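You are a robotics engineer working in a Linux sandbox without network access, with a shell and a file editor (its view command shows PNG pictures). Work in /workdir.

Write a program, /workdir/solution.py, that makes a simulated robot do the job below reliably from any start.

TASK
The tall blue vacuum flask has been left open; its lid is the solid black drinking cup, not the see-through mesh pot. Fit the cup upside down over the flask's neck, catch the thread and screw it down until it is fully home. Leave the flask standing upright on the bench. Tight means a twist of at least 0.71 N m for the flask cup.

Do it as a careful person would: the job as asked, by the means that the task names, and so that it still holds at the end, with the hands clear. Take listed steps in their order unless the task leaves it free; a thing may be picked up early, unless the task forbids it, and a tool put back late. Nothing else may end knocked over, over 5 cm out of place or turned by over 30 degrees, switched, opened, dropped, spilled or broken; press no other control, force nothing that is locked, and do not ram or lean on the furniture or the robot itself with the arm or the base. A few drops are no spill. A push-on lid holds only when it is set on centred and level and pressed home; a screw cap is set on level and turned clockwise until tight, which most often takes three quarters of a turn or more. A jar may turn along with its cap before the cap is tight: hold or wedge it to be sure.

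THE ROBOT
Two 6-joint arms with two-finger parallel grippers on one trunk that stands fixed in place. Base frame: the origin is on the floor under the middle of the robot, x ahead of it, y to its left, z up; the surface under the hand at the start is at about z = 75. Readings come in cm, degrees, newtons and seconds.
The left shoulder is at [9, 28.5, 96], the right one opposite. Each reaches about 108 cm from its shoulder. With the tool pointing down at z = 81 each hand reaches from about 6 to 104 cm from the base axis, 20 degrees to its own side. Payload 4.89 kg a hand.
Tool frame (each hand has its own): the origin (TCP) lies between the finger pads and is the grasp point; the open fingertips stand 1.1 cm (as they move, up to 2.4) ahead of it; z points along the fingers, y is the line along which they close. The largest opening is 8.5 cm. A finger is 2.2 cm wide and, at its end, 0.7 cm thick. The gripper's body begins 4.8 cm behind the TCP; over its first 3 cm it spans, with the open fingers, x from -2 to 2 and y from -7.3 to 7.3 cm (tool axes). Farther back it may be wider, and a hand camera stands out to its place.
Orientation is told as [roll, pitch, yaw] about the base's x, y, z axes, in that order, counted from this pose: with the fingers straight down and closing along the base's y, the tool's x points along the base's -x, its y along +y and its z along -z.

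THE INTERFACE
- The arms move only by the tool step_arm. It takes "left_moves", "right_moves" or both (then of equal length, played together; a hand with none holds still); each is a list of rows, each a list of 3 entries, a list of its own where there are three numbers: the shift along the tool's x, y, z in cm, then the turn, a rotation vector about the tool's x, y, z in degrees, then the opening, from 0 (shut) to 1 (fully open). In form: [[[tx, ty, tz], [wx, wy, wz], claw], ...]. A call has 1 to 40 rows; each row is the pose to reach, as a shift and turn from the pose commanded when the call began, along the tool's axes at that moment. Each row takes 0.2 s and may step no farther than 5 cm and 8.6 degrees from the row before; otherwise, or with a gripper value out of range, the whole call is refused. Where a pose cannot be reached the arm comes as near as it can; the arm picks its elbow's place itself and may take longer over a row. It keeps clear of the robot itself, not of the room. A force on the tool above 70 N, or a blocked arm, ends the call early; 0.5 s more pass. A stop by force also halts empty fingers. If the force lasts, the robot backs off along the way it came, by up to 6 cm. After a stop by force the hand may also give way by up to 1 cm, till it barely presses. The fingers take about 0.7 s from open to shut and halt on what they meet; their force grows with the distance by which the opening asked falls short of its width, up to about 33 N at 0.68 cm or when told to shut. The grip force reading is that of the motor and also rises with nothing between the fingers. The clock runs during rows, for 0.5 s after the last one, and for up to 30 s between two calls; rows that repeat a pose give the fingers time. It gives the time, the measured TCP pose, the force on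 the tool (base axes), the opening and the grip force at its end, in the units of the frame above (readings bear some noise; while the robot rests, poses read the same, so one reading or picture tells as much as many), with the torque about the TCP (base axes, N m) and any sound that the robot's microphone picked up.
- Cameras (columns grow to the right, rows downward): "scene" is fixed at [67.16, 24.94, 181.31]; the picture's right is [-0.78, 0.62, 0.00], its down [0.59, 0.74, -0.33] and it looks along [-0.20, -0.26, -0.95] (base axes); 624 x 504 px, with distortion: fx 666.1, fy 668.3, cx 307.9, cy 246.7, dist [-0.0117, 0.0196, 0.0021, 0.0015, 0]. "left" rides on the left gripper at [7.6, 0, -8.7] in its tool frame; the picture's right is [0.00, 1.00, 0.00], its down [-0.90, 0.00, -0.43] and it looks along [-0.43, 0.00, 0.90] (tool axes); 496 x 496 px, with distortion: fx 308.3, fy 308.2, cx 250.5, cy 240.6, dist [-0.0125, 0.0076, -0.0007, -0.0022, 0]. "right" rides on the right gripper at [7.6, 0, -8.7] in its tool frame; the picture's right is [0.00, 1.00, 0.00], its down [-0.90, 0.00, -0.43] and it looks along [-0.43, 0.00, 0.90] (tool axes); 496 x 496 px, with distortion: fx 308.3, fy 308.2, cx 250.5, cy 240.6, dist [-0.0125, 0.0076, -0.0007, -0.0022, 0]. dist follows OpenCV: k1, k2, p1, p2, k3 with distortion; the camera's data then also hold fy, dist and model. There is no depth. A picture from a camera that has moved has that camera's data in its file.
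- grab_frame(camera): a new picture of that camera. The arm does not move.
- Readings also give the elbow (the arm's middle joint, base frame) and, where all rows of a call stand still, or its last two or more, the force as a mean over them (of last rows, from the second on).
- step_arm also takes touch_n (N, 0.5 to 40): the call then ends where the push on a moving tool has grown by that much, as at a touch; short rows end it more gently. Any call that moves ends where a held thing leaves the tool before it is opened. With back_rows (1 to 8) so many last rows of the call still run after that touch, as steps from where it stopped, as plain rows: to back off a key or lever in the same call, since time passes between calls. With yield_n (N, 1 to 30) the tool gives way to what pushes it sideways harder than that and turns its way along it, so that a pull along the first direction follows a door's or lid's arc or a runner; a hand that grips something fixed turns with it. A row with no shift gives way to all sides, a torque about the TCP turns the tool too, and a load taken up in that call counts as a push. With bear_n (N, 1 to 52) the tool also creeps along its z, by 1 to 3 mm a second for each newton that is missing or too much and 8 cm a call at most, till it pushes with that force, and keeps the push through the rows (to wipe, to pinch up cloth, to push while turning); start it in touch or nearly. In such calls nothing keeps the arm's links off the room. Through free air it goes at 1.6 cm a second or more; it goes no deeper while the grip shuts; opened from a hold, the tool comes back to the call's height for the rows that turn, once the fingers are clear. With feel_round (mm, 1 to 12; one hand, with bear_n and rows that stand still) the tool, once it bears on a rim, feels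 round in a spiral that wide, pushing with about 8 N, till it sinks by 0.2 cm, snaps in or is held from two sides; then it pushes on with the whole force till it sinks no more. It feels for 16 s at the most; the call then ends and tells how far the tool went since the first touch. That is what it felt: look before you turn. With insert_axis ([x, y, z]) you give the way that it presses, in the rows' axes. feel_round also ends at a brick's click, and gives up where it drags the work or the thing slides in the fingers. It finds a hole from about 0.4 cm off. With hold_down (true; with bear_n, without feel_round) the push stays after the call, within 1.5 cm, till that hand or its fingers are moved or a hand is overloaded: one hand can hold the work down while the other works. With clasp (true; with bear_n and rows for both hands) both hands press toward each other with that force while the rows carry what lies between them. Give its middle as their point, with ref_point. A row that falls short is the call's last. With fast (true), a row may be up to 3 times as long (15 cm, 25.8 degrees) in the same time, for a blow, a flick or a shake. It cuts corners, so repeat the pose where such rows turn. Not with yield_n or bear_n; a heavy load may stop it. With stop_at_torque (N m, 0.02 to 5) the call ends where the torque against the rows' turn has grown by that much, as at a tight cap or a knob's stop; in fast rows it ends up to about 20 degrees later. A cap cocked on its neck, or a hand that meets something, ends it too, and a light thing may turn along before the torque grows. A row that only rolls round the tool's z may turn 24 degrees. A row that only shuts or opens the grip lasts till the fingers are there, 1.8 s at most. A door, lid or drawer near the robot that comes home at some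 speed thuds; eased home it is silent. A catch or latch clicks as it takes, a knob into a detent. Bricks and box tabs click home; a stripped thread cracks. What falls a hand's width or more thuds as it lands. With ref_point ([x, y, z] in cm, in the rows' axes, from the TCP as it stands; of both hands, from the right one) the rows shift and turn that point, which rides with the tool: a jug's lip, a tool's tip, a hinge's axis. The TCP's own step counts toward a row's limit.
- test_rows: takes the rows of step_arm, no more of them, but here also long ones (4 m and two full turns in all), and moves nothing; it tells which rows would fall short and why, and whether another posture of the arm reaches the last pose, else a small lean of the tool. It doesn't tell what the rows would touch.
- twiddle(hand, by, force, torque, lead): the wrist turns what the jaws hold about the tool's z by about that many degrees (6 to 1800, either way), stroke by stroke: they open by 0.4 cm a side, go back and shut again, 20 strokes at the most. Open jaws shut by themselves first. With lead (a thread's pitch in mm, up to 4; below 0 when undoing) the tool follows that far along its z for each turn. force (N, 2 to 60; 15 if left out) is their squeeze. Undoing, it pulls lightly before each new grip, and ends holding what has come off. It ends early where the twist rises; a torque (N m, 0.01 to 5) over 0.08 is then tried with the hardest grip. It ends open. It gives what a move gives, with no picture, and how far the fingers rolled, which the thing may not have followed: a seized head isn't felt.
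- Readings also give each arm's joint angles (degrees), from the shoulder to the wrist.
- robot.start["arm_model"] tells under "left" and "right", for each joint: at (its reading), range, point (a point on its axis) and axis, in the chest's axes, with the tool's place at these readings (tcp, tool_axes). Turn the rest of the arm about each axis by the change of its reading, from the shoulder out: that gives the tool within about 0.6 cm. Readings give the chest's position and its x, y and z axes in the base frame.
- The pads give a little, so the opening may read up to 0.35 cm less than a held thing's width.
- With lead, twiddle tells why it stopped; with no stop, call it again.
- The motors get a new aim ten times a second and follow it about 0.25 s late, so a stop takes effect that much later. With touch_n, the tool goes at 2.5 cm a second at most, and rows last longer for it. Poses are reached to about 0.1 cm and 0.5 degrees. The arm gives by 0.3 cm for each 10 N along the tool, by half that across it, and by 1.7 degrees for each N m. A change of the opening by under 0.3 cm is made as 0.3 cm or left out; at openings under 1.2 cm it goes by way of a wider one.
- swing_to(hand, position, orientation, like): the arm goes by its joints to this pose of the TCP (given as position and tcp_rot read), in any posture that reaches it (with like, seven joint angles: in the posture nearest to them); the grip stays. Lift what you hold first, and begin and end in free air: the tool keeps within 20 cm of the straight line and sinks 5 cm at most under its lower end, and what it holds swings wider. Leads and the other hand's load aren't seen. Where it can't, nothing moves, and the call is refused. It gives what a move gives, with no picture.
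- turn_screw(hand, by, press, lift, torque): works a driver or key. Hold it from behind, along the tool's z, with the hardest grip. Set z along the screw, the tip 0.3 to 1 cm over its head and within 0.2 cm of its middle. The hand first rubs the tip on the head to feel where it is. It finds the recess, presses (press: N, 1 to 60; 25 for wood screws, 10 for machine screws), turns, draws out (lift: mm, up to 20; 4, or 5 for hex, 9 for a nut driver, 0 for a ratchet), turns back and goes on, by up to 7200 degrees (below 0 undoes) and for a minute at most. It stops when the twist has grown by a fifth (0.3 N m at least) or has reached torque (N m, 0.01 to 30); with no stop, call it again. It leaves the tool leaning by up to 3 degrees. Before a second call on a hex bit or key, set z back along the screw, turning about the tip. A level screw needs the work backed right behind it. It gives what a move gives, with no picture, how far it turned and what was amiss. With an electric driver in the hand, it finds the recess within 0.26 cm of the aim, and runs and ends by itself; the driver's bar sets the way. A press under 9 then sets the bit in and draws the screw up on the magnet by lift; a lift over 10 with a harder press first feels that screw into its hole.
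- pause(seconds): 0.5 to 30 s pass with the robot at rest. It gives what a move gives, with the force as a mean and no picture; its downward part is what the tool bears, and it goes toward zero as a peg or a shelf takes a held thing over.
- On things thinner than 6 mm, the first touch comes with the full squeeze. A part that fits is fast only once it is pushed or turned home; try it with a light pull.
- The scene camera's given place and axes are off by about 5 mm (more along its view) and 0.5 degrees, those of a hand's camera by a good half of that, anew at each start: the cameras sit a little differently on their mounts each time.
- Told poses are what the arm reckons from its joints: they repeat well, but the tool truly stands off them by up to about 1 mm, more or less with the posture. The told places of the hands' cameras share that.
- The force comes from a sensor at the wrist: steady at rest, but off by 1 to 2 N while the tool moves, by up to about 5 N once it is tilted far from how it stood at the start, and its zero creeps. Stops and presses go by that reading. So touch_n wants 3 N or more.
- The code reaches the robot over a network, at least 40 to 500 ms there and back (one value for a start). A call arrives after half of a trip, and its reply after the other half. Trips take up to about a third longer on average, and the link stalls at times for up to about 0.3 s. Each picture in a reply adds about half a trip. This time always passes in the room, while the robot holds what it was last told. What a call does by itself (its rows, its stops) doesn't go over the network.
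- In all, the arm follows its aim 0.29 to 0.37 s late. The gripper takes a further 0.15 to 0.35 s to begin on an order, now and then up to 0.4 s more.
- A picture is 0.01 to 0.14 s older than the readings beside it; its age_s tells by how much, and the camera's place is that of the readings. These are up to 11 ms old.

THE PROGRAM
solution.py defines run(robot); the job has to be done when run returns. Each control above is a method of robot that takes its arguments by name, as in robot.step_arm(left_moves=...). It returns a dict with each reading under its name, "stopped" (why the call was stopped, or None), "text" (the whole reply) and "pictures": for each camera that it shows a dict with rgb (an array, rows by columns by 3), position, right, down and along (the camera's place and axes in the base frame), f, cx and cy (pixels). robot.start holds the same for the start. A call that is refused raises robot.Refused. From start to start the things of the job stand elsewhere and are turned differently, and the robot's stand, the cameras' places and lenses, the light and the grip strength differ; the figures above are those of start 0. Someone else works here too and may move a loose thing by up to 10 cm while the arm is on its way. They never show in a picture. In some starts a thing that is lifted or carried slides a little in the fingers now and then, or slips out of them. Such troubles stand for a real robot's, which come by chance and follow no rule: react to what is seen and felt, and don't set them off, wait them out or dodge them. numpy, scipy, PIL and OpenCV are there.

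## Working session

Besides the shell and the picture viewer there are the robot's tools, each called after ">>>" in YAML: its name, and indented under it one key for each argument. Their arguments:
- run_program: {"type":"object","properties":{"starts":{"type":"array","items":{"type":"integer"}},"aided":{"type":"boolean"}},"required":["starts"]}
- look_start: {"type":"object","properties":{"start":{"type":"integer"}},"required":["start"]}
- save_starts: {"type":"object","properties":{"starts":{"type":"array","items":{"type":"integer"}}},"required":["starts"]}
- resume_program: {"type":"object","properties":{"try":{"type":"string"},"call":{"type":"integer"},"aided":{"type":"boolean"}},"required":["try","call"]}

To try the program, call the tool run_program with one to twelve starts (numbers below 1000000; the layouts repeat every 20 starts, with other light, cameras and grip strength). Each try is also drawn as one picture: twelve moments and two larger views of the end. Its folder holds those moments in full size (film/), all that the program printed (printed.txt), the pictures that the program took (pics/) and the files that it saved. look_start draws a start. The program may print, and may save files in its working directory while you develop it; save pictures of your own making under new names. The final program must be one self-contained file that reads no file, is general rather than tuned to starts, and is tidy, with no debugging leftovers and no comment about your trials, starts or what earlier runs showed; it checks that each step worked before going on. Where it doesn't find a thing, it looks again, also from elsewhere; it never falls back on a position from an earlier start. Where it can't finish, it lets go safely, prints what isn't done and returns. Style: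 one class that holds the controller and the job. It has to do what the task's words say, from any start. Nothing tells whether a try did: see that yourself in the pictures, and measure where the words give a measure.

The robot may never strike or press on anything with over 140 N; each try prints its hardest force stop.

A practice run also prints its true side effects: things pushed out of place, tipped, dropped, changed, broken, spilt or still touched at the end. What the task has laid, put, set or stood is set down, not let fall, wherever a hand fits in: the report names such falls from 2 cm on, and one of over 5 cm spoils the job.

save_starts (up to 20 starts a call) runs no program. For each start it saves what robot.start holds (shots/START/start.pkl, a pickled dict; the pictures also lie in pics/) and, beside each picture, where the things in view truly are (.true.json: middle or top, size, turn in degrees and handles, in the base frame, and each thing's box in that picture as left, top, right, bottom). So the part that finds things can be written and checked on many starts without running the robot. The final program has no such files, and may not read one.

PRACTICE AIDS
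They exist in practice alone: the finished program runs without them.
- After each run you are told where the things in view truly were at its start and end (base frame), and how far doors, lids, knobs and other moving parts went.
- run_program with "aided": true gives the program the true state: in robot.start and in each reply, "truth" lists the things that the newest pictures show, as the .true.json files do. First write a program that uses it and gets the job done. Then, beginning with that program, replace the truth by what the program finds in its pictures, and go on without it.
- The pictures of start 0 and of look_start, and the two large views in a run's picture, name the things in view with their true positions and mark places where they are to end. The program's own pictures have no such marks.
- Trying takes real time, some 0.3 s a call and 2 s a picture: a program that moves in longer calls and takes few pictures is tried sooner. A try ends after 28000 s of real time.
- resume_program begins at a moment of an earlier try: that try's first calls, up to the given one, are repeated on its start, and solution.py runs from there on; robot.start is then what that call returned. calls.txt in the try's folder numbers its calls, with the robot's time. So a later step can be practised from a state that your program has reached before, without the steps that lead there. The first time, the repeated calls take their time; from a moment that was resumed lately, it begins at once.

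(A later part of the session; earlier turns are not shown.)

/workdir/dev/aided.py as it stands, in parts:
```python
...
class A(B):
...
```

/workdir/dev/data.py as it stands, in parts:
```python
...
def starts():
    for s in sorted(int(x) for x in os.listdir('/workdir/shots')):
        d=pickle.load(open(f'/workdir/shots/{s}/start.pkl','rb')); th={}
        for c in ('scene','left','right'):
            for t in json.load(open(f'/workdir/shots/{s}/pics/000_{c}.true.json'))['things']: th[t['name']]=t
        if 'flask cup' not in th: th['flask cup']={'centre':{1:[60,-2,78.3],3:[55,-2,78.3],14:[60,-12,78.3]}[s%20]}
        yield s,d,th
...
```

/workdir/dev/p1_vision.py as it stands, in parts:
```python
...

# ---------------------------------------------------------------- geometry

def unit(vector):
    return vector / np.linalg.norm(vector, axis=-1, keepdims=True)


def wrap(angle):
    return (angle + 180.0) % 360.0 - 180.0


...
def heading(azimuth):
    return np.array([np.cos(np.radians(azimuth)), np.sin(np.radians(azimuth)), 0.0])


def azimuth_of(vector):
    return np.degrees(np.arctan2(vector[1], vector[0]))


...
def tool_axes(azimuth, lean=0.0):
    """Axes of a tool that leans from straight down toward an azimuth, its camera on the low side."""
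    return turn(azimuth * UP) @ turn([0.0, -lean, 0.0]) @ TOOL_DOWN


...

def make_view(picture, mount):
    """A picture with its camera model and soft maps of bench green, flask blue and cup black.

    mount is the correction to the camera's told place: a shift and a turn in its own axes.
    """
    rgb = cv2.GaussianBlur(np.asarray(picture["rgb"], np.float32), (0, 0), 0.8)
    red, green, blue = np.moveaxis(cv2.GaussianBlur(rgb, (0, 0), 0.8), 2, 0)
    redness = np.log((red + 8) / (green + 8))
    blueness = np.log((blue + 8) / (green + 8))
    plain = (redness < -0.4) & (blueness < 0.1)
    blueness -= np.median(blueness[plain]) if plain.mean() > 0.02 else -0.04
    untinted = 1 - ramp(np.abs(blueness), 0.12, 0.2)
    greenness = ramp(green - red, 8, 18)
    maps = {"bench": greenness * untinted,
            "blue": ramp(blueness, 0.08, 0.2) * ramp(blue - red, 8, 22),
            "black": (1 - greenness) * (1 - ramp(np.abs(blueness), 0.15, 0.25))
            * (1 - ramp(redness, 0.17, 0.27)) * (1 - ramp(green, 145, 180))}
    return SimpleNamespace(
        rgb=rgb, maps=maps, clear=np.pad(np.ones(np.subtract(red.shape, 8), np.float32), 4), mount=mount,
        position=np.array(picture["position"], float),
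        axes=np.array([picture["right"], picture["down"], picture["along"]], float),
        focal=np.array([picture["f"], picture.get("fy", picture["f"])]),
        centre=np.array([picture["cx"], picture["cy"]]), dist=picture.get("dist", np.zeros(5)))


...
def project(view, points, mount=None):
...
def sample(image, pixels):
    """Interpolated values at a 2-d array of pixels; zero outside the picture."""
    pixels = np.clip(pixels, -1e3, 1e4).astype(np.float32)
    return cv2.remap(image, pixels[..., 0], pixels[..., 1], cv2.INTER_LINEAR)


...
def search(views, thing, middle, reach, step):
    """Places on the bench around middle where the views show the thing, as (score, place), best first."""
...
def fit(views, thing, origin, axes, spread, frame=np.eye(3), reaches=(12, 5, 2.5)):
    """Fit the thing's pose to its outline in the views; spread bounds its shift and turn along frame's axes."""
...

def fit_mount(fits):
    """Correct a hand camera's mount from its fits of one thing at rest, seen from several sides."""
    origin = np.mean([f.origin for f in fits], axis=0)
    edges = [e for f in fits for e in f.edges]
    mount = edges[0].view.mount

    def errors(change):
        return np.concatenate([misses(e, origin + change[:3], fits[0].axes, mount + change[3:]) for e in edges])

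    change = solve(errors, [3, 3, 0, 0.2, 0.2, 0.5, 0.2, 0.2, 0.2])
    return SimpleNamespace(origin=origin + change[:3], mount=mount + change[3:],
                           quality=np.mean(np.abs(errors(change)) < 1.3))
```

View /workdir/dev/t.png

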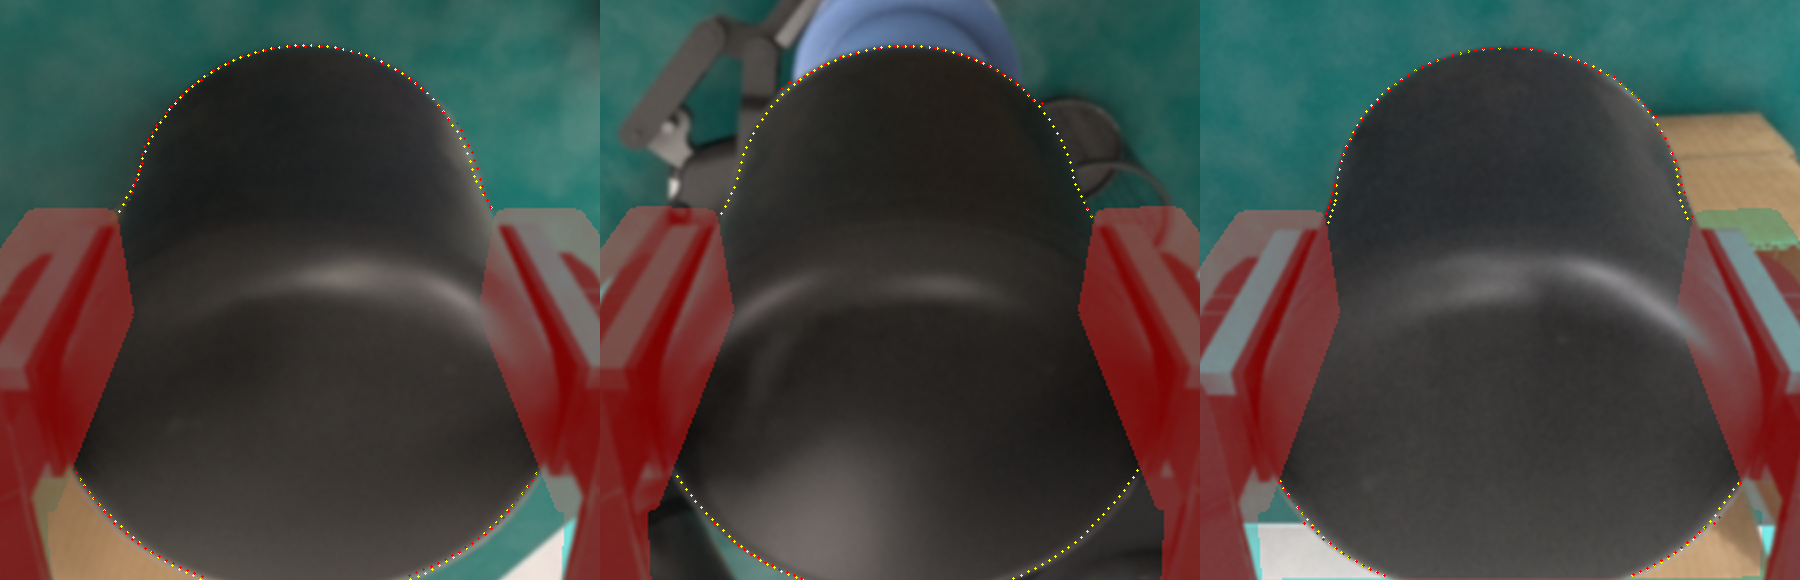

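```bash
cd /workdir/dev; cat > p2_plan.py <<'E'


def identify(views, thing, middle, reach, step):
    """The best match for the thing near middle, judged by each view on its own, as (quality, place)."""
    best = (0.0, None)
    for _, place in search(views, thing, middle, reach, step):
        fits = [fit([view], thing, place, np.eye(3), SLIDE) for view in views]
        weights = [min(f.edges[0].expected, 40) for f in fits]
        quality = np.dot([f.quality for f in fits], weights) / max(sum(weights), 40)
        if quality > best[0]:
            best = (quality, max(fits, key=lambda f: f.quality).origin)
    return best


def bare_bench(view, ignore=None):
    """For each pixel, how far it is from anything that is not bare bench or the points to ignore."""
    other = (view.maps["bench"] < 0.5).astype(np.uint8)
    if ignore is not None:
        hull = cv2.convexHull(project(view, ignore).round().astype(np.int32))
        cv2.fillConvexPoly(other, hull, 0)
    _, labels, stats, _ = cv2.connectedComponentsWithStats(other)
    other[stats[labels, cv2.CC_STAT_AREA] < 30] = 0
    other[view.clear < 0.5] = 1
    return cv2.distanceTransform(1 - other, cv2.DIST_L2, 5)


def room_gauge(views, ignore=None):
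    """A function that tells how much room the views prove around points, by the bare bench behind them."""
    distances = [bare_bench(view, ignore) for view in views]

    def gauge(points):
        room = np.zeros(len(points))
        for view, distance in zip(views, distances):
            scale = (points - view.position) @ view.axes[2] / view.focal[0]
            room = np.maximum(room, sample(distance, project(view, points)[None])[0] * scale - view.doubt)
        return room

    return gauge


def crowding(room, wanted):
    """0 where every point has the room wanted, 1 where none has any."""
    lack = np.clip(1 - room / wanted, 0, 1) ** 2
    return 0.5 * lack.max() + 0.5 * lack.mean()


def distance_to_line(points, start, end):
    share = np.clip((points - start) @ (end - start) / np.sum((end - start) ** 2), 0, 1)
    return np.linalg.norm(points - start - np.multiply.outer(share, end - start), axis=-1)


# ---------------------------------------------------------------- arms

def measure_arm(model, chest):
    """Link lengths and base of one arm, from the model that the robot gives."""
    points, axes = np.array(model["point"]) + chest, np.array(model["axis"])
    across = axes[1]
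    wrist = points[5] + axes[5] * np.dot(points[6] - points[5], axes[5])

    def span(a, b):
        return np.linalg.norm(np.cross(b - a, across))

    return SimpleNamespace(
        side=np.sign(points[0, 1]), base=np.append(points[0, :2], points[1, 2]), range=np.array(model["range"]),
        upper=span(points[1], points[3]), fore=span(points[3], points[4]), link=span(points[4], wrist),
        offset=np.dot(wrist - points[0], across), tool=np.linalg.norm(model["tcp"] + chest - wrist))


def arm_plane(arm, wrist):
    """Azimuth of the plane in which the arm bends when its wrist is here."""
    reach = wrist - arm.base
    return azimuth_of(reach) - np.degrees(np.arcsin(np.clip(arm.offset / np.hypot(*reach[:2]), -1, 1)))


def posture(arm, position, axes, flipped=False):
    """Joint angles and wrist places for a tool pose, or None if it isn't comfortably in reach."""
    wrist = position - arm.tool * axes[:, 2]
    plane = arm_plane(arm, wrist)
    ahead, across = heading(plane), heading(plane + 90)
    link = np.cross(axes[:, 2], across)
    if np.linalg.norm(link) < np.sin(np.radians(10)):
        return None
    link = unit(link) * (-1 if flipped else 1)
    knuckle = wrist - arm.link * link
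    out, rise = np.dot(knuckle - arm.base, ahead), knuckle[2] - arm.base[2]
    cosine = (out ** 2 + rise ** 2 - arm.upper ** 2 - arm.fore ** 2) / (2 * arm.upper * arm.fore)
    if abs(cosine) > np.cos(np.radians(14)):
        return None
    elbow = np.arccos(cosine)
    shoulder = np.arctan2(out, rise) - np.arctan2(arm.fore * np.sin(elbow), arm.upper + arm.fore * cosine)
    pitch = shoulder + elbow + np.pi / 2 - np.arctan2(np.dot(link, ahead), link[2])
    bend = np.arctan2(np.dot(axes[:, 2], np.cross(across, link)), -arm.side * np.dot(axes[:, 2], across))
    roll = -arm.side * np.arctan2(np.dot(link, axes[:, 1]), -np.dot(link, axes[:, 0]))
    joints = np.degrees([-arm.side * np.radians(plane), shoulder, 0, elbow, pitch, bend, roll])
    middle, half = arm.range.mean(1), np.ptp(arm.range, axis=1) / 2
    joints = middle + wrap(joints - middle)
    if (np.abs(joints - middle) > np.maximum(half - 3, 0)).any():
        return None
    return SimpleNamespace(joints=joints, wrist=wrist, knuckle=knuckle, forearm=knuckle - arm.offset * across)
E
python3 - <<'E'
s=open('p1_vision.py').read()
s=s.replace('def make_view(picture, mount):','def make_view(picture, mount, doubt=0.0):')
s=s.replace("a shift and a turn in its own axes.\n","a shift and a turn in its own axes;\n    doubt is how far off it may still place things.\n")
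s=s.replace("np.float32), 4), mount=mount,\n        position","np.float32), 4),\n        mount=mount, doubt=doubt, position")
s=s.replace("\n\n\n# ---------------------------------------------------------------- geometry","""
SLIDE = (2.0, 2.0, 0.0, 0.0, 0.0, 0.0)  # freedom of a thing that stands on the bench


# ---------------------------------------------------------------- geometry""")
s=s.replace('''def fit_mount(fits):
    """Correct a hand camera's mount from its fits of one thing at rest, seen from several sides."""
    origin = np.mean([f.origin for f in fits], axis=0)
''','''def fit_mount(fits, origin, spread):
    """Correct a hand camera's mount from its fits of one thing that rests within spread of origin."""
''').replace("[3, 3, 0, 0.2","[spread, spread, 0, 0.2")
open('p1_vision.py','w').write(s)
E
cat p1_vision.py p2_plan.py > core.py; cat > k.py <<'E'
from core import *; from data import *
np.set_printoptions(suppress=True,precision=1,linewidth=170)
s,d,th=next(starts()); A={h:measure_arm(d['arm_model'][h],np.array(d['chest position'])) for h in('left','right')}
print({k:v for k,v in vars(A['right']).items() if k!='range'})
for h,p,a,l,q in [('left',[58.62,21.15,91.56],-45.3,60,[-11.6,25.0,0.0,139.2,207.5,43.4,-37.6]),('right',[42.93,6.77,102.09],50,65.1,[34.5,16.7,0.0,132.0,213.0,75.9,-6.6]),('left',[65.06,15.18,90.01],-100,80,[-9.2,40.0,0.0,90.6,69.0,21.5,-153.4]),('right',[65.01,14.84,105.51],119.7,0,[34.5,48.9,0.0,32.6,81.6,90.0,-85.2])]:
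    print(posture(A[h],np.array(p),tool_axes(a,l)).joints-q)
for f in [(77.4,18.7),(65,25),(78,8),(60,10),(48,6),(85,22),(62,-8)]:
  for h in A:
    o=''
    for fl in(0,1):
        ok=[a for a in range(-180,180,5) if (q:=posture(A[h],np.array([*f,90.5]),tool_axes(a,80),fl)) and q.knuckle[2]>q.wrist[2]-3.5]
        o+=f' fl{fl} '+str([(a) for a in ok if a-5 not in ok or a+5 not in ok])
    print(f,h,'turn ok' if posture(A[h],np.array([*f,106]),tool_axes(0)) else 'no',o)
E
python3 k.py
```

```text
{'side': np.float64(-1.0), 'base': array([  6., -42.,  96.]), 'upper': np.float64(42.50192399522218), 'fore': np.float64(39.202010428175186), 'link': np.float64(10.008822461471732), 'offset': np.float64(13.395702999999996), 'tool': np.float64(24.19900323470815)}
[ 0.1  0.1  0.  -0.   0.2  0.1  0.2]
[ 0.  -0.1  0.  -0.  -0.1  0.1 -0. ]
[ 0.   0.1  0.  -0.1 -0.2  0.1 -0.1]
[ 0.   0.1  0.  -0.1 -0.1  0.   0. ]
(77.4, 18.7) left turn ok  fl0 [-120, -75, 75, 90] fl1 [-75, -35, 20, 55]
(77.4, 18.7) right no  fl0 [105, 110] fl1 [-5, 0, 65, 80]
(65, 25) left turn ok  fl0 [-125, -70, 75, 120] fl1 [-70, -30, 25, 55]
(65, 25) right no  fl0 [115, 125] fl1 [-5, 10, 70, 95]
(78, 8) left turn ok  fl0 [-120, -85, 70] fl1 [-85, -45, 15, 45]
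(78, 8) right no  fl0 [100, 115] fl1 [-20, -5, 55, 85]
(60, 10) left turn ok  fl0 [-140, -85, 60, 105] fl1 [-85, -45, 10, 40]
(60, 10) right turn ok  fl0 [-60, -50, 105, 145] fl1 [-25, 5, 65, 100]
(48, 6) left turn ok  fl0 [-150, -85, 50, 95] fl1 [-90, -50, 0, 30]
(48, 6) right turn ok  fl0 [-90, -45, 100, 160] fl1 [-20, 10, 65, 105]
(85, 22) left turn ok  fl0 [-105, -75, 80] fl1 [-70, -35, 25, 50]
(85, 22) right no  fl0 [] fl1 []
(62, -8) left turn ok  fl0 [-145, -100, 50, 65] fl1 [-100, -60, 0, 30]
(62, -8) right turn ok  fl0 [-100, -60, 85, 145] fl1 [-40, -10, 45, 85]
```

```bash
cd /workdir; ls; ls dev; ls runs | tail -30; cat dev/p1_vision.py
```

```text
dev
pics
runs
shots
solution.py
start0
a.py
aided.py
b.py
c.py
cam.py
core.py
d.py
data.py
e.py
f.py
g.py
k.py
lib.py
m0.png
m1.png
m2.png
m3.png
m4.png
mont.py
p1_vision.py
p2_plan.py
t.png
tile.py
tr.py
002_start0
003_start0
004_start0
005_start0
006_start0
007_start0
008_start1
008_start13
008_start2
008_start3
008_start4
008_start5
008_start6
008_start7
008_start8
008_start9
009_start2
010_start2
"""Screw the black drinking cup onto the blue vacuum flask.

One hand takes the cup from above, the other steadies the flask from the side where it stands.
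Both things are found by fitting their outlines to the pictures; the thread is worked by feel.
Lengths are in cm, angles in degrees, forces in N and twists in N m.
"""
from types import SimpleNamespace

import cv2
import numpy as np
from scipy.optimize import least_squares
from scipy.spatial.transform import Rotation

BENCH = 75.0
UP = np.array([0.0, 0.0, 1.0])
TOOL_DOWN = np.diag([-1.0, 1.0, -1.0])

# Solids of revolution: convex parts, each a list of (radius, height) rings.
FLASK = SimpleNamespace(colour="blue", radius=3.8, height=25.3, parts=[
    [(3.8, 1.3), (3.8, 19.0), (3.7, 19.2)],
    [(2.74, 19.0), (2.74, 25.2), (2.62, 25.3)]])
CUP = SimpleNamespace(colour="black", radius=3.7, height=6.6, parts=[
    [(3.71, 0.0), (3.71, 0.4), (3.53, 1.3)],
    [(3.54, 0.9), (3.41, 5.5), (3.29, 6.13), (2.85, 6.55)]])
SLIDE = (2.0, 2.0, 0.0, 0.0, 0.0, 0.0)  # freedom of a thing that stands on the bench


# ---------------------------------------------------------------- geometry

def unit(vector):
    return vector / np.linalg.norm(vector, axis=-1, keepdims=True)


def wrap(angle):
    return (angle + 180.0) % 360.0 - 180.0


def turn(rotation_vector):
    return Rotation.from_rotvec(rotation_vector, degrees=True).as_matrix()


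def heading(azimuth):
    return np.array([np.cos(np.radians(azimuth)), np.sin(np.radians(azimuth)), 0.0])


def azimuth_of(vector):
    return np.degrees(np.arctan2(vector[1], vector[0]))


def angle_between(a, b):
    return np.degrees(np.arccos(np.clip(np.dot(unit(a), unit(b)), -1.0, 1.0)))


def tool_axes(azimuth, lean=0.0):
    """Axes of a tool that leans from straight down toward an azimuth, its camera on the low side."""
    return turn(azimuth * UP) @ turn([0.0, -lean, 0.0]) @ TOOL_DOWN


def box(xs, ys, zs):
    return np.array([(x, y, z) for x in xs for y in ys for z in zs], float)


def rings(part, count=72):
    around = heading(0.0) * np.cos(np.linspace(0, 2 * np.pi, count, endpoint=False))[:, None] \
        + heading(90.0) * np.sin(np.linspace(0, 2 * np.pi, count, endpoint=False))[:, None]
    return np.concatenate([around * radius + UP * height for radius, height in part])


# ---------------------------------------------------------------- pictures

def ramp(value, low, high):
    return np.clip((value - low) / (high - low), 0.0, 1.0)


def make_view(picture, mount, doubt=0.0):
    """A picture with its camera model and soft maps of bench green, flask blue and cup black.

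    mount is the correction to the camera's told place: a shift and a turn in its own axes;
    doubt is how far off it may still place things.
    """
    rgb = cv2.GaussianBlur(np.asarray(picture["rgb"], np.float32), (0, 0), 0.8)
    red, green, blue = np.moveaxis(cv2.GaussianBlur(rgb, (0, 0), 0.8), 2, 0)
    redness = np.log((red + 8) / (green + 8))
    blueness = np.log((blue + 8) / (green + 8))
    plain = (redness < -0.4) & (blueness < 0.1)
    blueness -= np.median(blueness[plain]) if plain.mean() > 0.02 else -0.04
    untinted = 1 - ramp(np.abs(blueness), 0.12, 0.2)
    greenness = ramp(green - red, 8, 18)
    maps = {"bench": greenness * untinted,
            "blue": ramp(blueness, 0.08, 0.2) * ramp(blue - red, 8, 22),
            "black": (1 - greenness) * (1 - ramp(np.abs(blueness), 0.15, 0.25))
            * (1 - ramp(redness, 0.17, 0.27)) * (1 - ramp(green, 145, 180))}
    return SimpleNamespace(
        rgb=rgb, maps=maps, clear=np.pad(np.ones(np.subtract(red.shape, 8), np.float32), 4),
        mount=mount, doubt=doubt, position=np.array(picture["position"], float),
        axes=np.array([picture["right"], picture["down"], picture["along"]], float),
        focal=np.array([picture["f"], picture.get("fy", picture["f"])]),
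        centre=np.array([picture["cx"], picture["cy"]]), dist=picture.get("dist", np.zeros(5)))


def sight_lines(view, points, mount=None):
    """Where points lie on the ideal image plane, and whether they are in front of the camera."""
    mount = view.mount if mount is None else mount
    local = ((points - view.position) @ view.axes.T - mount[:3]) @ turn(mount[3:])
    return local[..., :2] / np.maximum(local[..., 2:], 0.5), local[..., 2] > 0.5


def project(view, points, mount=None):
    plane, in_front = sight_lines(view, points, mount)
    x, y = plane[..., 0], plane[..., 1]
    k1, k2, p1, p2, k3 = view.dist
    r2 = np.minimum(x * x + y * y, 2.0)
    radial = 1 + r2 * (k1 + r2 * (k2 + r2 * k3))
    bent = np.stack([x * radial + 2 * p1 * x * y + p2 * (r2 + 2 * x * x),
                     y * radial + 2 * p2 * x * y + p1 * (r2 + 2 * y * y)], axis=-1)
    return np.where(in_front[..., None], bent * view.focal + view.centre, -1e3)


def sample(image, pixels):
    """Interpolated values at a 2-d array of pixels; zero outside the picture."""
    pixels = np.clip(pixels, -1e3, 1e4).astype(np.float32)
    return cv2.remap(image, pixels[..., 0], pixels[..., 1], cv2.INTER_LINEAR)


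def hide(view, points):
    """Mark the part of a view that is covered by the convex hull of these points."""
    hull = cv2.convexHull(project(view, points).round().astype(np.int32))
    cv2.fillConvexPoly(view.clear, hull, 0.0)
    cv2.polylines(view.clear, [hull], True, 0.0, 9)


def hide_gripper(view, position, axes, width):
    half = width / 2
    blocks = [box((-2.0, 2.0), (-7.3, 7.3), (-7.0, -5.2))]
    for side in (-1, 1):
        blocks.append(box((-1.1, 1.1), (side * half, side * (half + 1.3)), (-2.4, 1.2 + 0.3 * (8.5 - width))))
        blocks.append(np.vstack([box((-1.4, 1.4), (side * (half + 0.4), side * (half + 2.8)), (-2.0,)),
                                 box((-2.0, 2.0), (side * 2.5, side * 7.3), (-5.6,))]))
    for block in blocks:
        hide(view, position + block @ axes.T)


def contrast(view, colour, inside, outside):
    """Per candidate: how much its inner points have the colour and its outer ones don't, and the share seen."""
    means, shares = [], []
    for points in (inside, outside):
        pixels = project(view, points)
        seen = sample(view.clear, pixels)
        means.append((sample(view.maps[colour], pixels) * seen).sum(1) / np.maximum(seen.sum(1), 1.0))
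        shares.append(seen.mean(1))
    return means[0] * (means[0] - means[1]), np.minimum(*shares)


def flask_probes(view, feet):
    """Points just inside and just outside the outline of an upright flask at each of these feet."""
    away = unit((feet - view.position) * [1, 1, 0] + 1e-6)
    frames = np.stack([away, np.cross(UP, away), np.broadcast_to(UP, away.shape)], axis=1)
    levels = (3, 7, 11, 15, 18.5)
    inside = np.vstack([box((0,), (-3.2, 3.2), levels), box((-3.2,), (0,), levels), box((0,), (-2.2, 2.2), (21,))])
    outside = np.vstack([box((0,), (-4.9, 4.9), levels), box((0,), (-4.4, 4.4), (24,)),
                         box((-5.0,), (-1, 1), (0,)), box((4.0,), (-1, 1), (26,))])
    return feet[:, None] + inside @ frames, feet[:, None] + outside @ frames


def cup_probes(view, feet):
    """Points inside and outside the outline of the cup, however it rests at each of these places."""
    middles = feet + UP * CUP.height / 2
    along = unit(middles - view.position)
    across = unit(np.cross(along, heading(0.0)))
    frames = np.stack([across, np.cross(along, across), along], axis=1)
    inside = np.vstack([rings([(3.1, 0)], 16), rings([(1.6, 0)], 6)])
    return middles[:, None] + inside @ frames, middles[:, None] + rings([(5.2, 0)], 16) @ frames


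def search(views, thing, middle, reach, step):
    """Places on the bench around middle where the views show the thing, as (score, place), best first."""
    offsets = np.arange(-reach, reach + step / 2, step)
    feet = box(middle[0] + offsets, middle[1] + offsets, (BENCH,))
    total, weight = np.zeros(len(feet)), np.full(len(feet), 0.3)
    for view in views:
        score, share = contrast(view, thing.colour, *(flask_probes if thing is FLASK else cup_probes)(view, feet))
        total += score * share
        weight += share
    scores, found = total / weight, []
    while len(found) < 4 and scores.max() > 0.15:
        best = scores.argmax()
        found.append((scores[best], feet[best]))
        scores[np.linalg.norm(feet - feet[best], axis=1) < 6] = 0
    return found


def outline(view, thing, origin, axes):
    """Points of the thing, in its own frame, that make its outline in a view, and the outline's normals."""
    hulls, found = [], []
    for part in thing.parts:
        points = rings(part)
        plane = (sight_lines(view, origin + points @ axes.T)[0] * view.focal).astype(np.float32)
        order = cv2.convexHull(plane, returnPoints=False)[:, 0]
        order = np.append(order, order[0])
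        sides = np.diff(plane[order], axis=0)
        run = np.append(0, np.cumsum(np.linalg.norm(sides, axis=1)))
        marks = np.linspace(0, run[-1], int(np.clip(run[-1] / 4, 48, 300)), endpoint=False)
        local = np.stack([np.interp(marks, run, points[order, k]) for k in range(3)], axis=1)
        along = unit(sides[np.searchsorted(run, marks, side="right") - 1])
        hulls.append(plane[order])
        found.append((local, np.stack([along[:, 1], -along[:, 0]], axis=1)))
    kept = []
    for index, (local, normals) in enumerate(found):
        plane = sight_lines(view, origin + local @ axes.T)[0] * view.focal
        keep = sample(view.clear, project(view, origin + local @ axes.T)[None])[0] > 0.99
        for hull in hulls[:index] + hulls[index + 1:]:
            keep &= np.array([cv2.pointPolygonTest(hull, tuple(spot), True) < 0 for spot in plane.tolist()])
        kept.append((local[keep], normals[keep]))
    return np.vstack([k[0] for k in kept]), np.vstack([k[1] for k in kept])


def find_edges(view, thing, origin, axes, reach):
    """Look across the expected outline for the step from the thing's colour to its background."""
    local, normals = outline(view, thing, origin, axes)
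    expected = len(local)
    if not expected:
        return SimpleNamespace(view=view, local=local, normals=normals, pixels=normals, expected=0)
    start = project(view, origin + local @ axes.T)
    offsets = np.arange(-reach - 4, reach + 4.25, 0.5)
    lines = start[:, None] + offsets[None, :, None] * normals[:, None]
    shade = np.sqrt(sample(view.rgb, lines) + 8)
    colour = sample(view.maps[thing.colour], lines)
    slope = np.linalg.norm(shade[:, 9:-7] - shade[:, 7:-9], axis=2)
    fits = np.clip((colour[:, :-16] + colour[:, 3:-13] - colour[:, 13:-3] - colour[:, 16:]) / 2, 0, 1)
    rows = np.arange(expected)
    best = np.clip((slope * fits).argmax(1), 1, slope.shape[1] - 2)
    for _ in range(2):
        best = np.clip(best + (slope[rows, best + 1] > slope[rows, best])
                       - (slope[rows, best - 1] > slope[rows, best]), 1, slope.shape[1] - 2)
    before, peak, after = (slope[rows, best + k] for k in (-1, 0, 1))
    fine = np.clip(0.5 * (after - before) / np.maximum(2 * peak - before - after, 1e-6), -1, 1)
    pixels = start + (offsets[8 + best] + 0.5 * fine)[:, None] * normals
    good = (fits[rows, best] > 0.3) & (peak > 0.15) & (sample(view.clear, pixels[None])[0] > 0.99)
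    return SimpleNamespace(view=view, local=local[good], normals=normals[good], pixels=pixels[good],
                           expected=expected)


def misses(edges, origin, axes, mount=None):
    return ((project(edges.view, origin + edges.local @ axes.T, mount) - edges.pixels) * edges.normals).sum(1)


def solve(errors, spread):
    """The correction that best explains errors(correction) in pixels, each entry within its spread."""
    spread = np.asarray(spread, float)
    free = spread > 0

    def expand(scaled):
        correction = np.zeros(len(spread))
        correction[free] = scaled * spread[free]
        return correction

    def residuals(scaled):
        error = errors(expand(scaled))
        return np.append(np.sign(error) * np.sqrt(np.log1p(error ** 2)), scaled)

    return expand(least_squares(residuals, np.zeros(free.sum()), x_scale="jac", max_nfev=25).x)


def fit(views, thing, origin, axes, spread, frame=np.eye(3), reaches=(12, 5, 2.5)):
    """Fit the thing's pose to its outline in the views; spread bounds its shift and turn along frame's axes."""
    prior = (np.array(origin, float), np.array(axes, float))
    origin, axes = prior

    def moved(change):
        return prior[0] + frame @ change[:3], turn(frame @ change[3:]) @ prior[1]

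    for reach in reaches:
        edges = [find_edges(view, thing, origin, axes, reach) for view in views]
        origin, axes = moved(solve(lambda c: np.concatenate([misses(e, *moved(c)) for e in edges]), spread))
    hits = sum((np.abs(misses(e, origin, axes)) < 1.3).sum() for e in edges)
    return SimpleNamespace(origin=origin, axes=axes, edges=edges,
                           quality=hits / max(sum(e.expected for e in edges), 40))


def fit_mount(fits, origin, spread):
    """Correct a hand camera's mount from its fits of one thing that rests within spread of origin."""
    edges = [e for f in fits for e in f.edges]
    mount = edges[0].view.mount

    def errors(change):
        return np.concatenate([misses(e, origin + change[:3], fits[0].axes, mount + change[3:]) for e in edges])

    change = solve(errors, [spread, spread, 0, 0.2, 0.2, 0.5, 0.2, 0.2, 0.2])
    return SimpleNamespace(origin=origin + change[:3], mount=mount + change[3:],
                           quality=np.mean(np.abs(errors(change)) < 1.3))
```

```bash
cd /workdir; cat dev/p2_plan.py; cat dev/lib.py; cat dev/data.py; cat dev/c.py; cat dev/tile.py
```

```text
def identify(views, thing, middle, reach, step):
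    """The best match for the thing near middle, judged by each view on its own, as (quality, place)."""
    best = (0.0, None)
    for _, place in search(views, thing, middle, reach, step):
        fits = [fit([view], thing, place, np.eye(3), SLIDE) for view in views]
        weights = [min(f.edges[0].expected, 40) for f in fits]
        quality = np.dot([f.quality for f in fits], weights) / max(sum(weights), 40)
        if quality > best[0]:
            best = (quality, max(fits, key=lambda f: f.quality).origin)
    return best


def bare_bench(view, ignore=None):
    """For each pixel, how far it is from anything that is not bare bench or the points to ignore."""
    other = (view.maps["bench"] < 0.5).astype(np.uint8)
    if ignore is not None:
        hull = cv2.convexHull(project(view, ignore).round().astype(np.int32))
        cv2.fillConvexPoly(other, hull, 0)
    _, labels, stats, _ = cv2.connectedComponentsWithStats(other)
    other[stats[labels, cv2.CC_STAT_AREA] < 30] = 0
    other[view.clear < 0.5] = 1
    return cv2.distanceTransform(1 - other, cv2.DIST_L2, 5)


def room_gauge(views, ignore=None):
    """A function that tells how much room the views prove around points, by the bare bench behind them."""
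    distances = [bare_bench(view, ignore) for view in views]

    def gauge(points):
        room = np.zeros(len(points))
        for view, distance in zip(views, distances):
            scale = (points - view.position) @ view.axes[2] / view.focal[0]
            room = np.maximum(room, sample(distance, project(view, points)[None])[0] * scale - view.doubt)
        return room

    return gauge


def crowding(room, wanted):
    """0 where every point has the room wanted, 1 where none has any."""
    lack = np.clip(1 - room / wanted, 0, 1) ** 2
    return 0.5 * lack.max() + 0.5 * lack.mean()


def distance_to_line(points, start, end):
    share = np.clip((points - start) @ (end - start) / np.sum((end - start) ** 2), 0, 1)
    return np.linalg.norm(points - start - np.multiply.outer(share, end - start), axis=-1)


# ---------------------------------------------------------------- arms

def measure_arm(model, chest):
    """Link lengths and base of one arm, from the model that the robot gives."""
    points, axes = np.array(model["point"]) + chest, np.array(model["axis"])
    across = axes[1]
    wrist = points[5] + axes[5] * np.dot(points[6] - points[5], axes[5])

    def span(a, b):
        return np.linalg.norm(np.cross(b - a, across))

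    return SimpleNamespace(
        side=np.sign(points[0, 1]), base=np.append(points[0, :2], points[1, 2]), range=np.array(model["range"]),
        upper=span(points[1], points[3]), fore=span(points[3], points[4]), link=span(points[4], wrist),
        offset=np.dot(wrist - points[0], across), tool=np.linalg.norm(model["tcp"] + chest - wrist))


def arm_plane(arm, wrist):
    """Azimuth of the plane in which the arm bends when its wrist is here."""
    reach = wrist - arm.base
    return azimuth_of(reach) - np.degrees(np.arcsin(np.clip(arm.offset / np.hypot(*reach[:2]), -1, 1)))


def posture(arm, position, axes, flipped=False):
    """Joint angles and wrist places for a tool pose, or None if it isn't comfortably in reach."""
    wrist = position - arm.tool * axes[:, 2]
    plane = arm_plane(arm, wrist)
    ahead, across = heading(plane), heading(plane + 90)
    link = np.cross(axes[:, 2], across)
    if np.linalg.norm(link) < np.sin(np.radians(10)):
        return None
    link = unit(link) * (-1 if flipped else 1)
    knuckle = wrist - arm.link * link
    out, rise = np.dot(knuckle - arm.base, ahead), knuckle[2] - arm.base[2]
    cosine = (out ** 2 + rise ** 2 - arm.upper ** 2 - arm.fore ** 2) / (2 * arm.upper * arm.fore)
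    if abs(cosine) > np.cos(np.radians(14)):
        return None
    elbow = np.arccos(cosine)
    shoulder = np.arctan2(out, rise) - np.arctan2(arm.fore * np.sin(elbow), arm.upper + arm.fore * cosine)
    pitch = shoulder + elbow + np.pi / 2 - np.arctan2(np.dot(link, ahead), link[2])
    bend = np.arctan2(np.dot(axes[:, 2], np.cross(across, link)), -arm.side * np.dot(axes[:, 2], across))
    roll = -arm.side * np.arctan2(np.dot(link, axes[:, 1]), -np.dot(link, axes[:, 0]))
    joints = np.degrees([-arm.side * np.radians(plane), shoulder, 0, elbow, pitch, bend, roll])
    middle, half = arm.range.mean(1), np.ptp(arm.range, axis=1) / 2
    joints = middle + wrap(joints - middle)
    if (np.abs(joints - middle) > np.maximum(half - 3, 0)).any():
        return None
    return SimpleNamespace(joints=joints, wrist=wrist, knuckle=knuckle, forearm=knuckle - arm.offset * across)
import numpy as np, pickle
from scipy.spatial.transform import Rotation as Rot
R0=np.diag([-1.,1.,-1.])
def rz(a): return Rot.from_euler('z',a,degrees=True).as_matrix()
def orient(azim,lean):
    """tool z leans from straight down toward azimuth; the camera is on the far side from the lean (below)."""
    return rz(azim)@Rot.from_euler('y',-lean,degrees=True).as_matrix()@R0
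class B:
    def __init__(s,robot):
        s.r=robot; s.last=robot.start; s.claw={'left':1.,'right':1.}; s.n=0
    def pose(s,h):
        return np.array(s.last[h+'_position'],float), Rot.from_euler('xyz',s.last[h+'_tcp_rot'],degrees=True).as_matrix()@R0
    def rows(s,h,p,R,step=4.,turn=8.,claw=None):
        p0,Ra=s.pose(h)
        if R is None:R=Ra
        d=Ra.T@(np.array(p,float)-p0); w=np.degrees(Rot.from_matrix(Ra.T@R).as_rotvec())
        n=max(1,int(np.ceil(max(np.linalg.norm(d)/step,np.linalg.norm(w)/turn))))
        if claw is not None: s.claw[h]=claw
        return [[(d*k/n).tolist(),(w*k/n).tolist(),s.claw[h]] for k in range(1,n+1)]
    def step(s,**k):
        s.last=s.r.step_arm(**k); 
        if s.last['stopped']: print('STOP',s.last['stopped'])
        return s.last
    def move(s,h,p,R=None,step=4.,turn=8.,claw=None,**k):
        return s.step(**{h+'_moves':s.rows(h,p,R,step,turn,claw)},**k)
    def show(s,h,tag=''):
        L=s.last
        print(tag,h,'t',L['time_s'],L[h+'_position'],L[h+'_tcp_rot'],'F',L[h+'_force'],'T',L[h+'_ft_torque'],'w',L[h+'_gripper_width'],L[h+'_finger_force'],'q',L[h+'_joint angles'])
    def snap(s,c,name):
        r=s.r.grab_frame(camera=c)
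        pickle.dump(r,open(f'{name}.pkl','wb'))
        return r
    def true(s,name,rep=None):
        for t in (rep or s.r.start)['truth']:
            if t['name']==name: return t
import pickle,json,glob,os,numpy as np
def starts():
    for s in sorted(int(x) for x in os.listdir('/workdir/shots')):
        d=pickle.load(open(f'/workdir/shots/{s}/start.pkl','rb')); th={}
        for c in ('scene','left','right'):
            for t in json.load(open(f'/workdir/shots/{s}/pics/000_{c}.true.json'))['things']: th[t['name']]=t
        if 'flask cup' not in th: th['flask cup']={'centre':{1:[60,-2,78.3],3:[55,-2,78.3],14:[60,-12,78.3]}[s%20]}
        yield s,d,th
def logs(pat='008'):
    for f in sorted(glob.glob(f'/workdir/runs/{pat}_start*/log.pkl')):
        yield int(f.split('start')[1].split('/')[0]),pickle.load(open(f,'rb'))
from p1_vision import *; from data import *; import time
def mk(p,pose=None,w=8.5,mount=None):
    v=make_view(p,np.zeros(6) if mount is None else mount)
    if pose is not None: hide_gripper(v,*pose,w)
    return v
def sv(d):
    return [mk(p,None if k=='scene' else (np.array(d[k+'_position']),TOOL_DOWN)) for k,p in d['pictures'].items()]
def draw(v,f,thing,sc=1):
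    im=v.rgb[:,:,::-1].clip(0,255).astype(np.uint8).copy(); im[v.clear<.5,2]=120
    im=cv2.resize(im,None,fx=sc,fy=sc,interpolation=cv2.INTER_CUBIC)
    if f:
        l,n=outline(v,thing,f.origin,f.axes)
        for p in project(v,f.origin+l@f.axes.T): cv2.circle(im,tuple(((p+.5)*sc-.5).round().astype(int)),1,(0,255,255),-1)
        for e in f.edges:
            if e.view is v:
                for p in e.pixels: cv2.circle(im,tuple(((p+.5)*sc-.5).round().astype(int)),1,(0,0,255),-1)
    return im
if __name__=='__main__':
  for s,d,th in starts():
    t=time.time(); V=sv(d); o=f'{s:2d}'
    for T,n in ((FLASK,'vacuum flask'),(CUP,'flask cup')):
        r=search(V,T,(65,0),45,1.)
        o+=' | '+' '.join('%.2f(%.1f)'%(a,np.linalg.norm((p-th[n]['centre'])[:2])) for a,p in r[:3])
    print(o,'%.1fs'%(time.time()-t))
import sys,cv2,numpy as np
out=sys.argv[1]; cols=int(sys.argv[2]); h=int(sys.argv[3]); ims=[]
for f in sys.argv[4:]:
    im=cv2.imread(f); im=cv2.resize(im,(int(im.shape[1]*h/im.shape[0]),h),interpolation=cv2.INTER_AREA if h<im.shape[0] else cv2.INTER_CUBIC)
    cv2.putText(im,'/'.join(f.split('/')[-3::2]),(3,14),0,0.45,(0,255,255),1); ims.append(im)
rows=[np.hstack(ims[i:i+cols]) for i in range(0,len(ims),cols)]
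w=max(r.shape[1] for r in rows)
cv2.imwrite(out,np.vstack([np.pad(r,((0,0),(0,w-r.shape[1]),(0,0))) for r in rows]))
```

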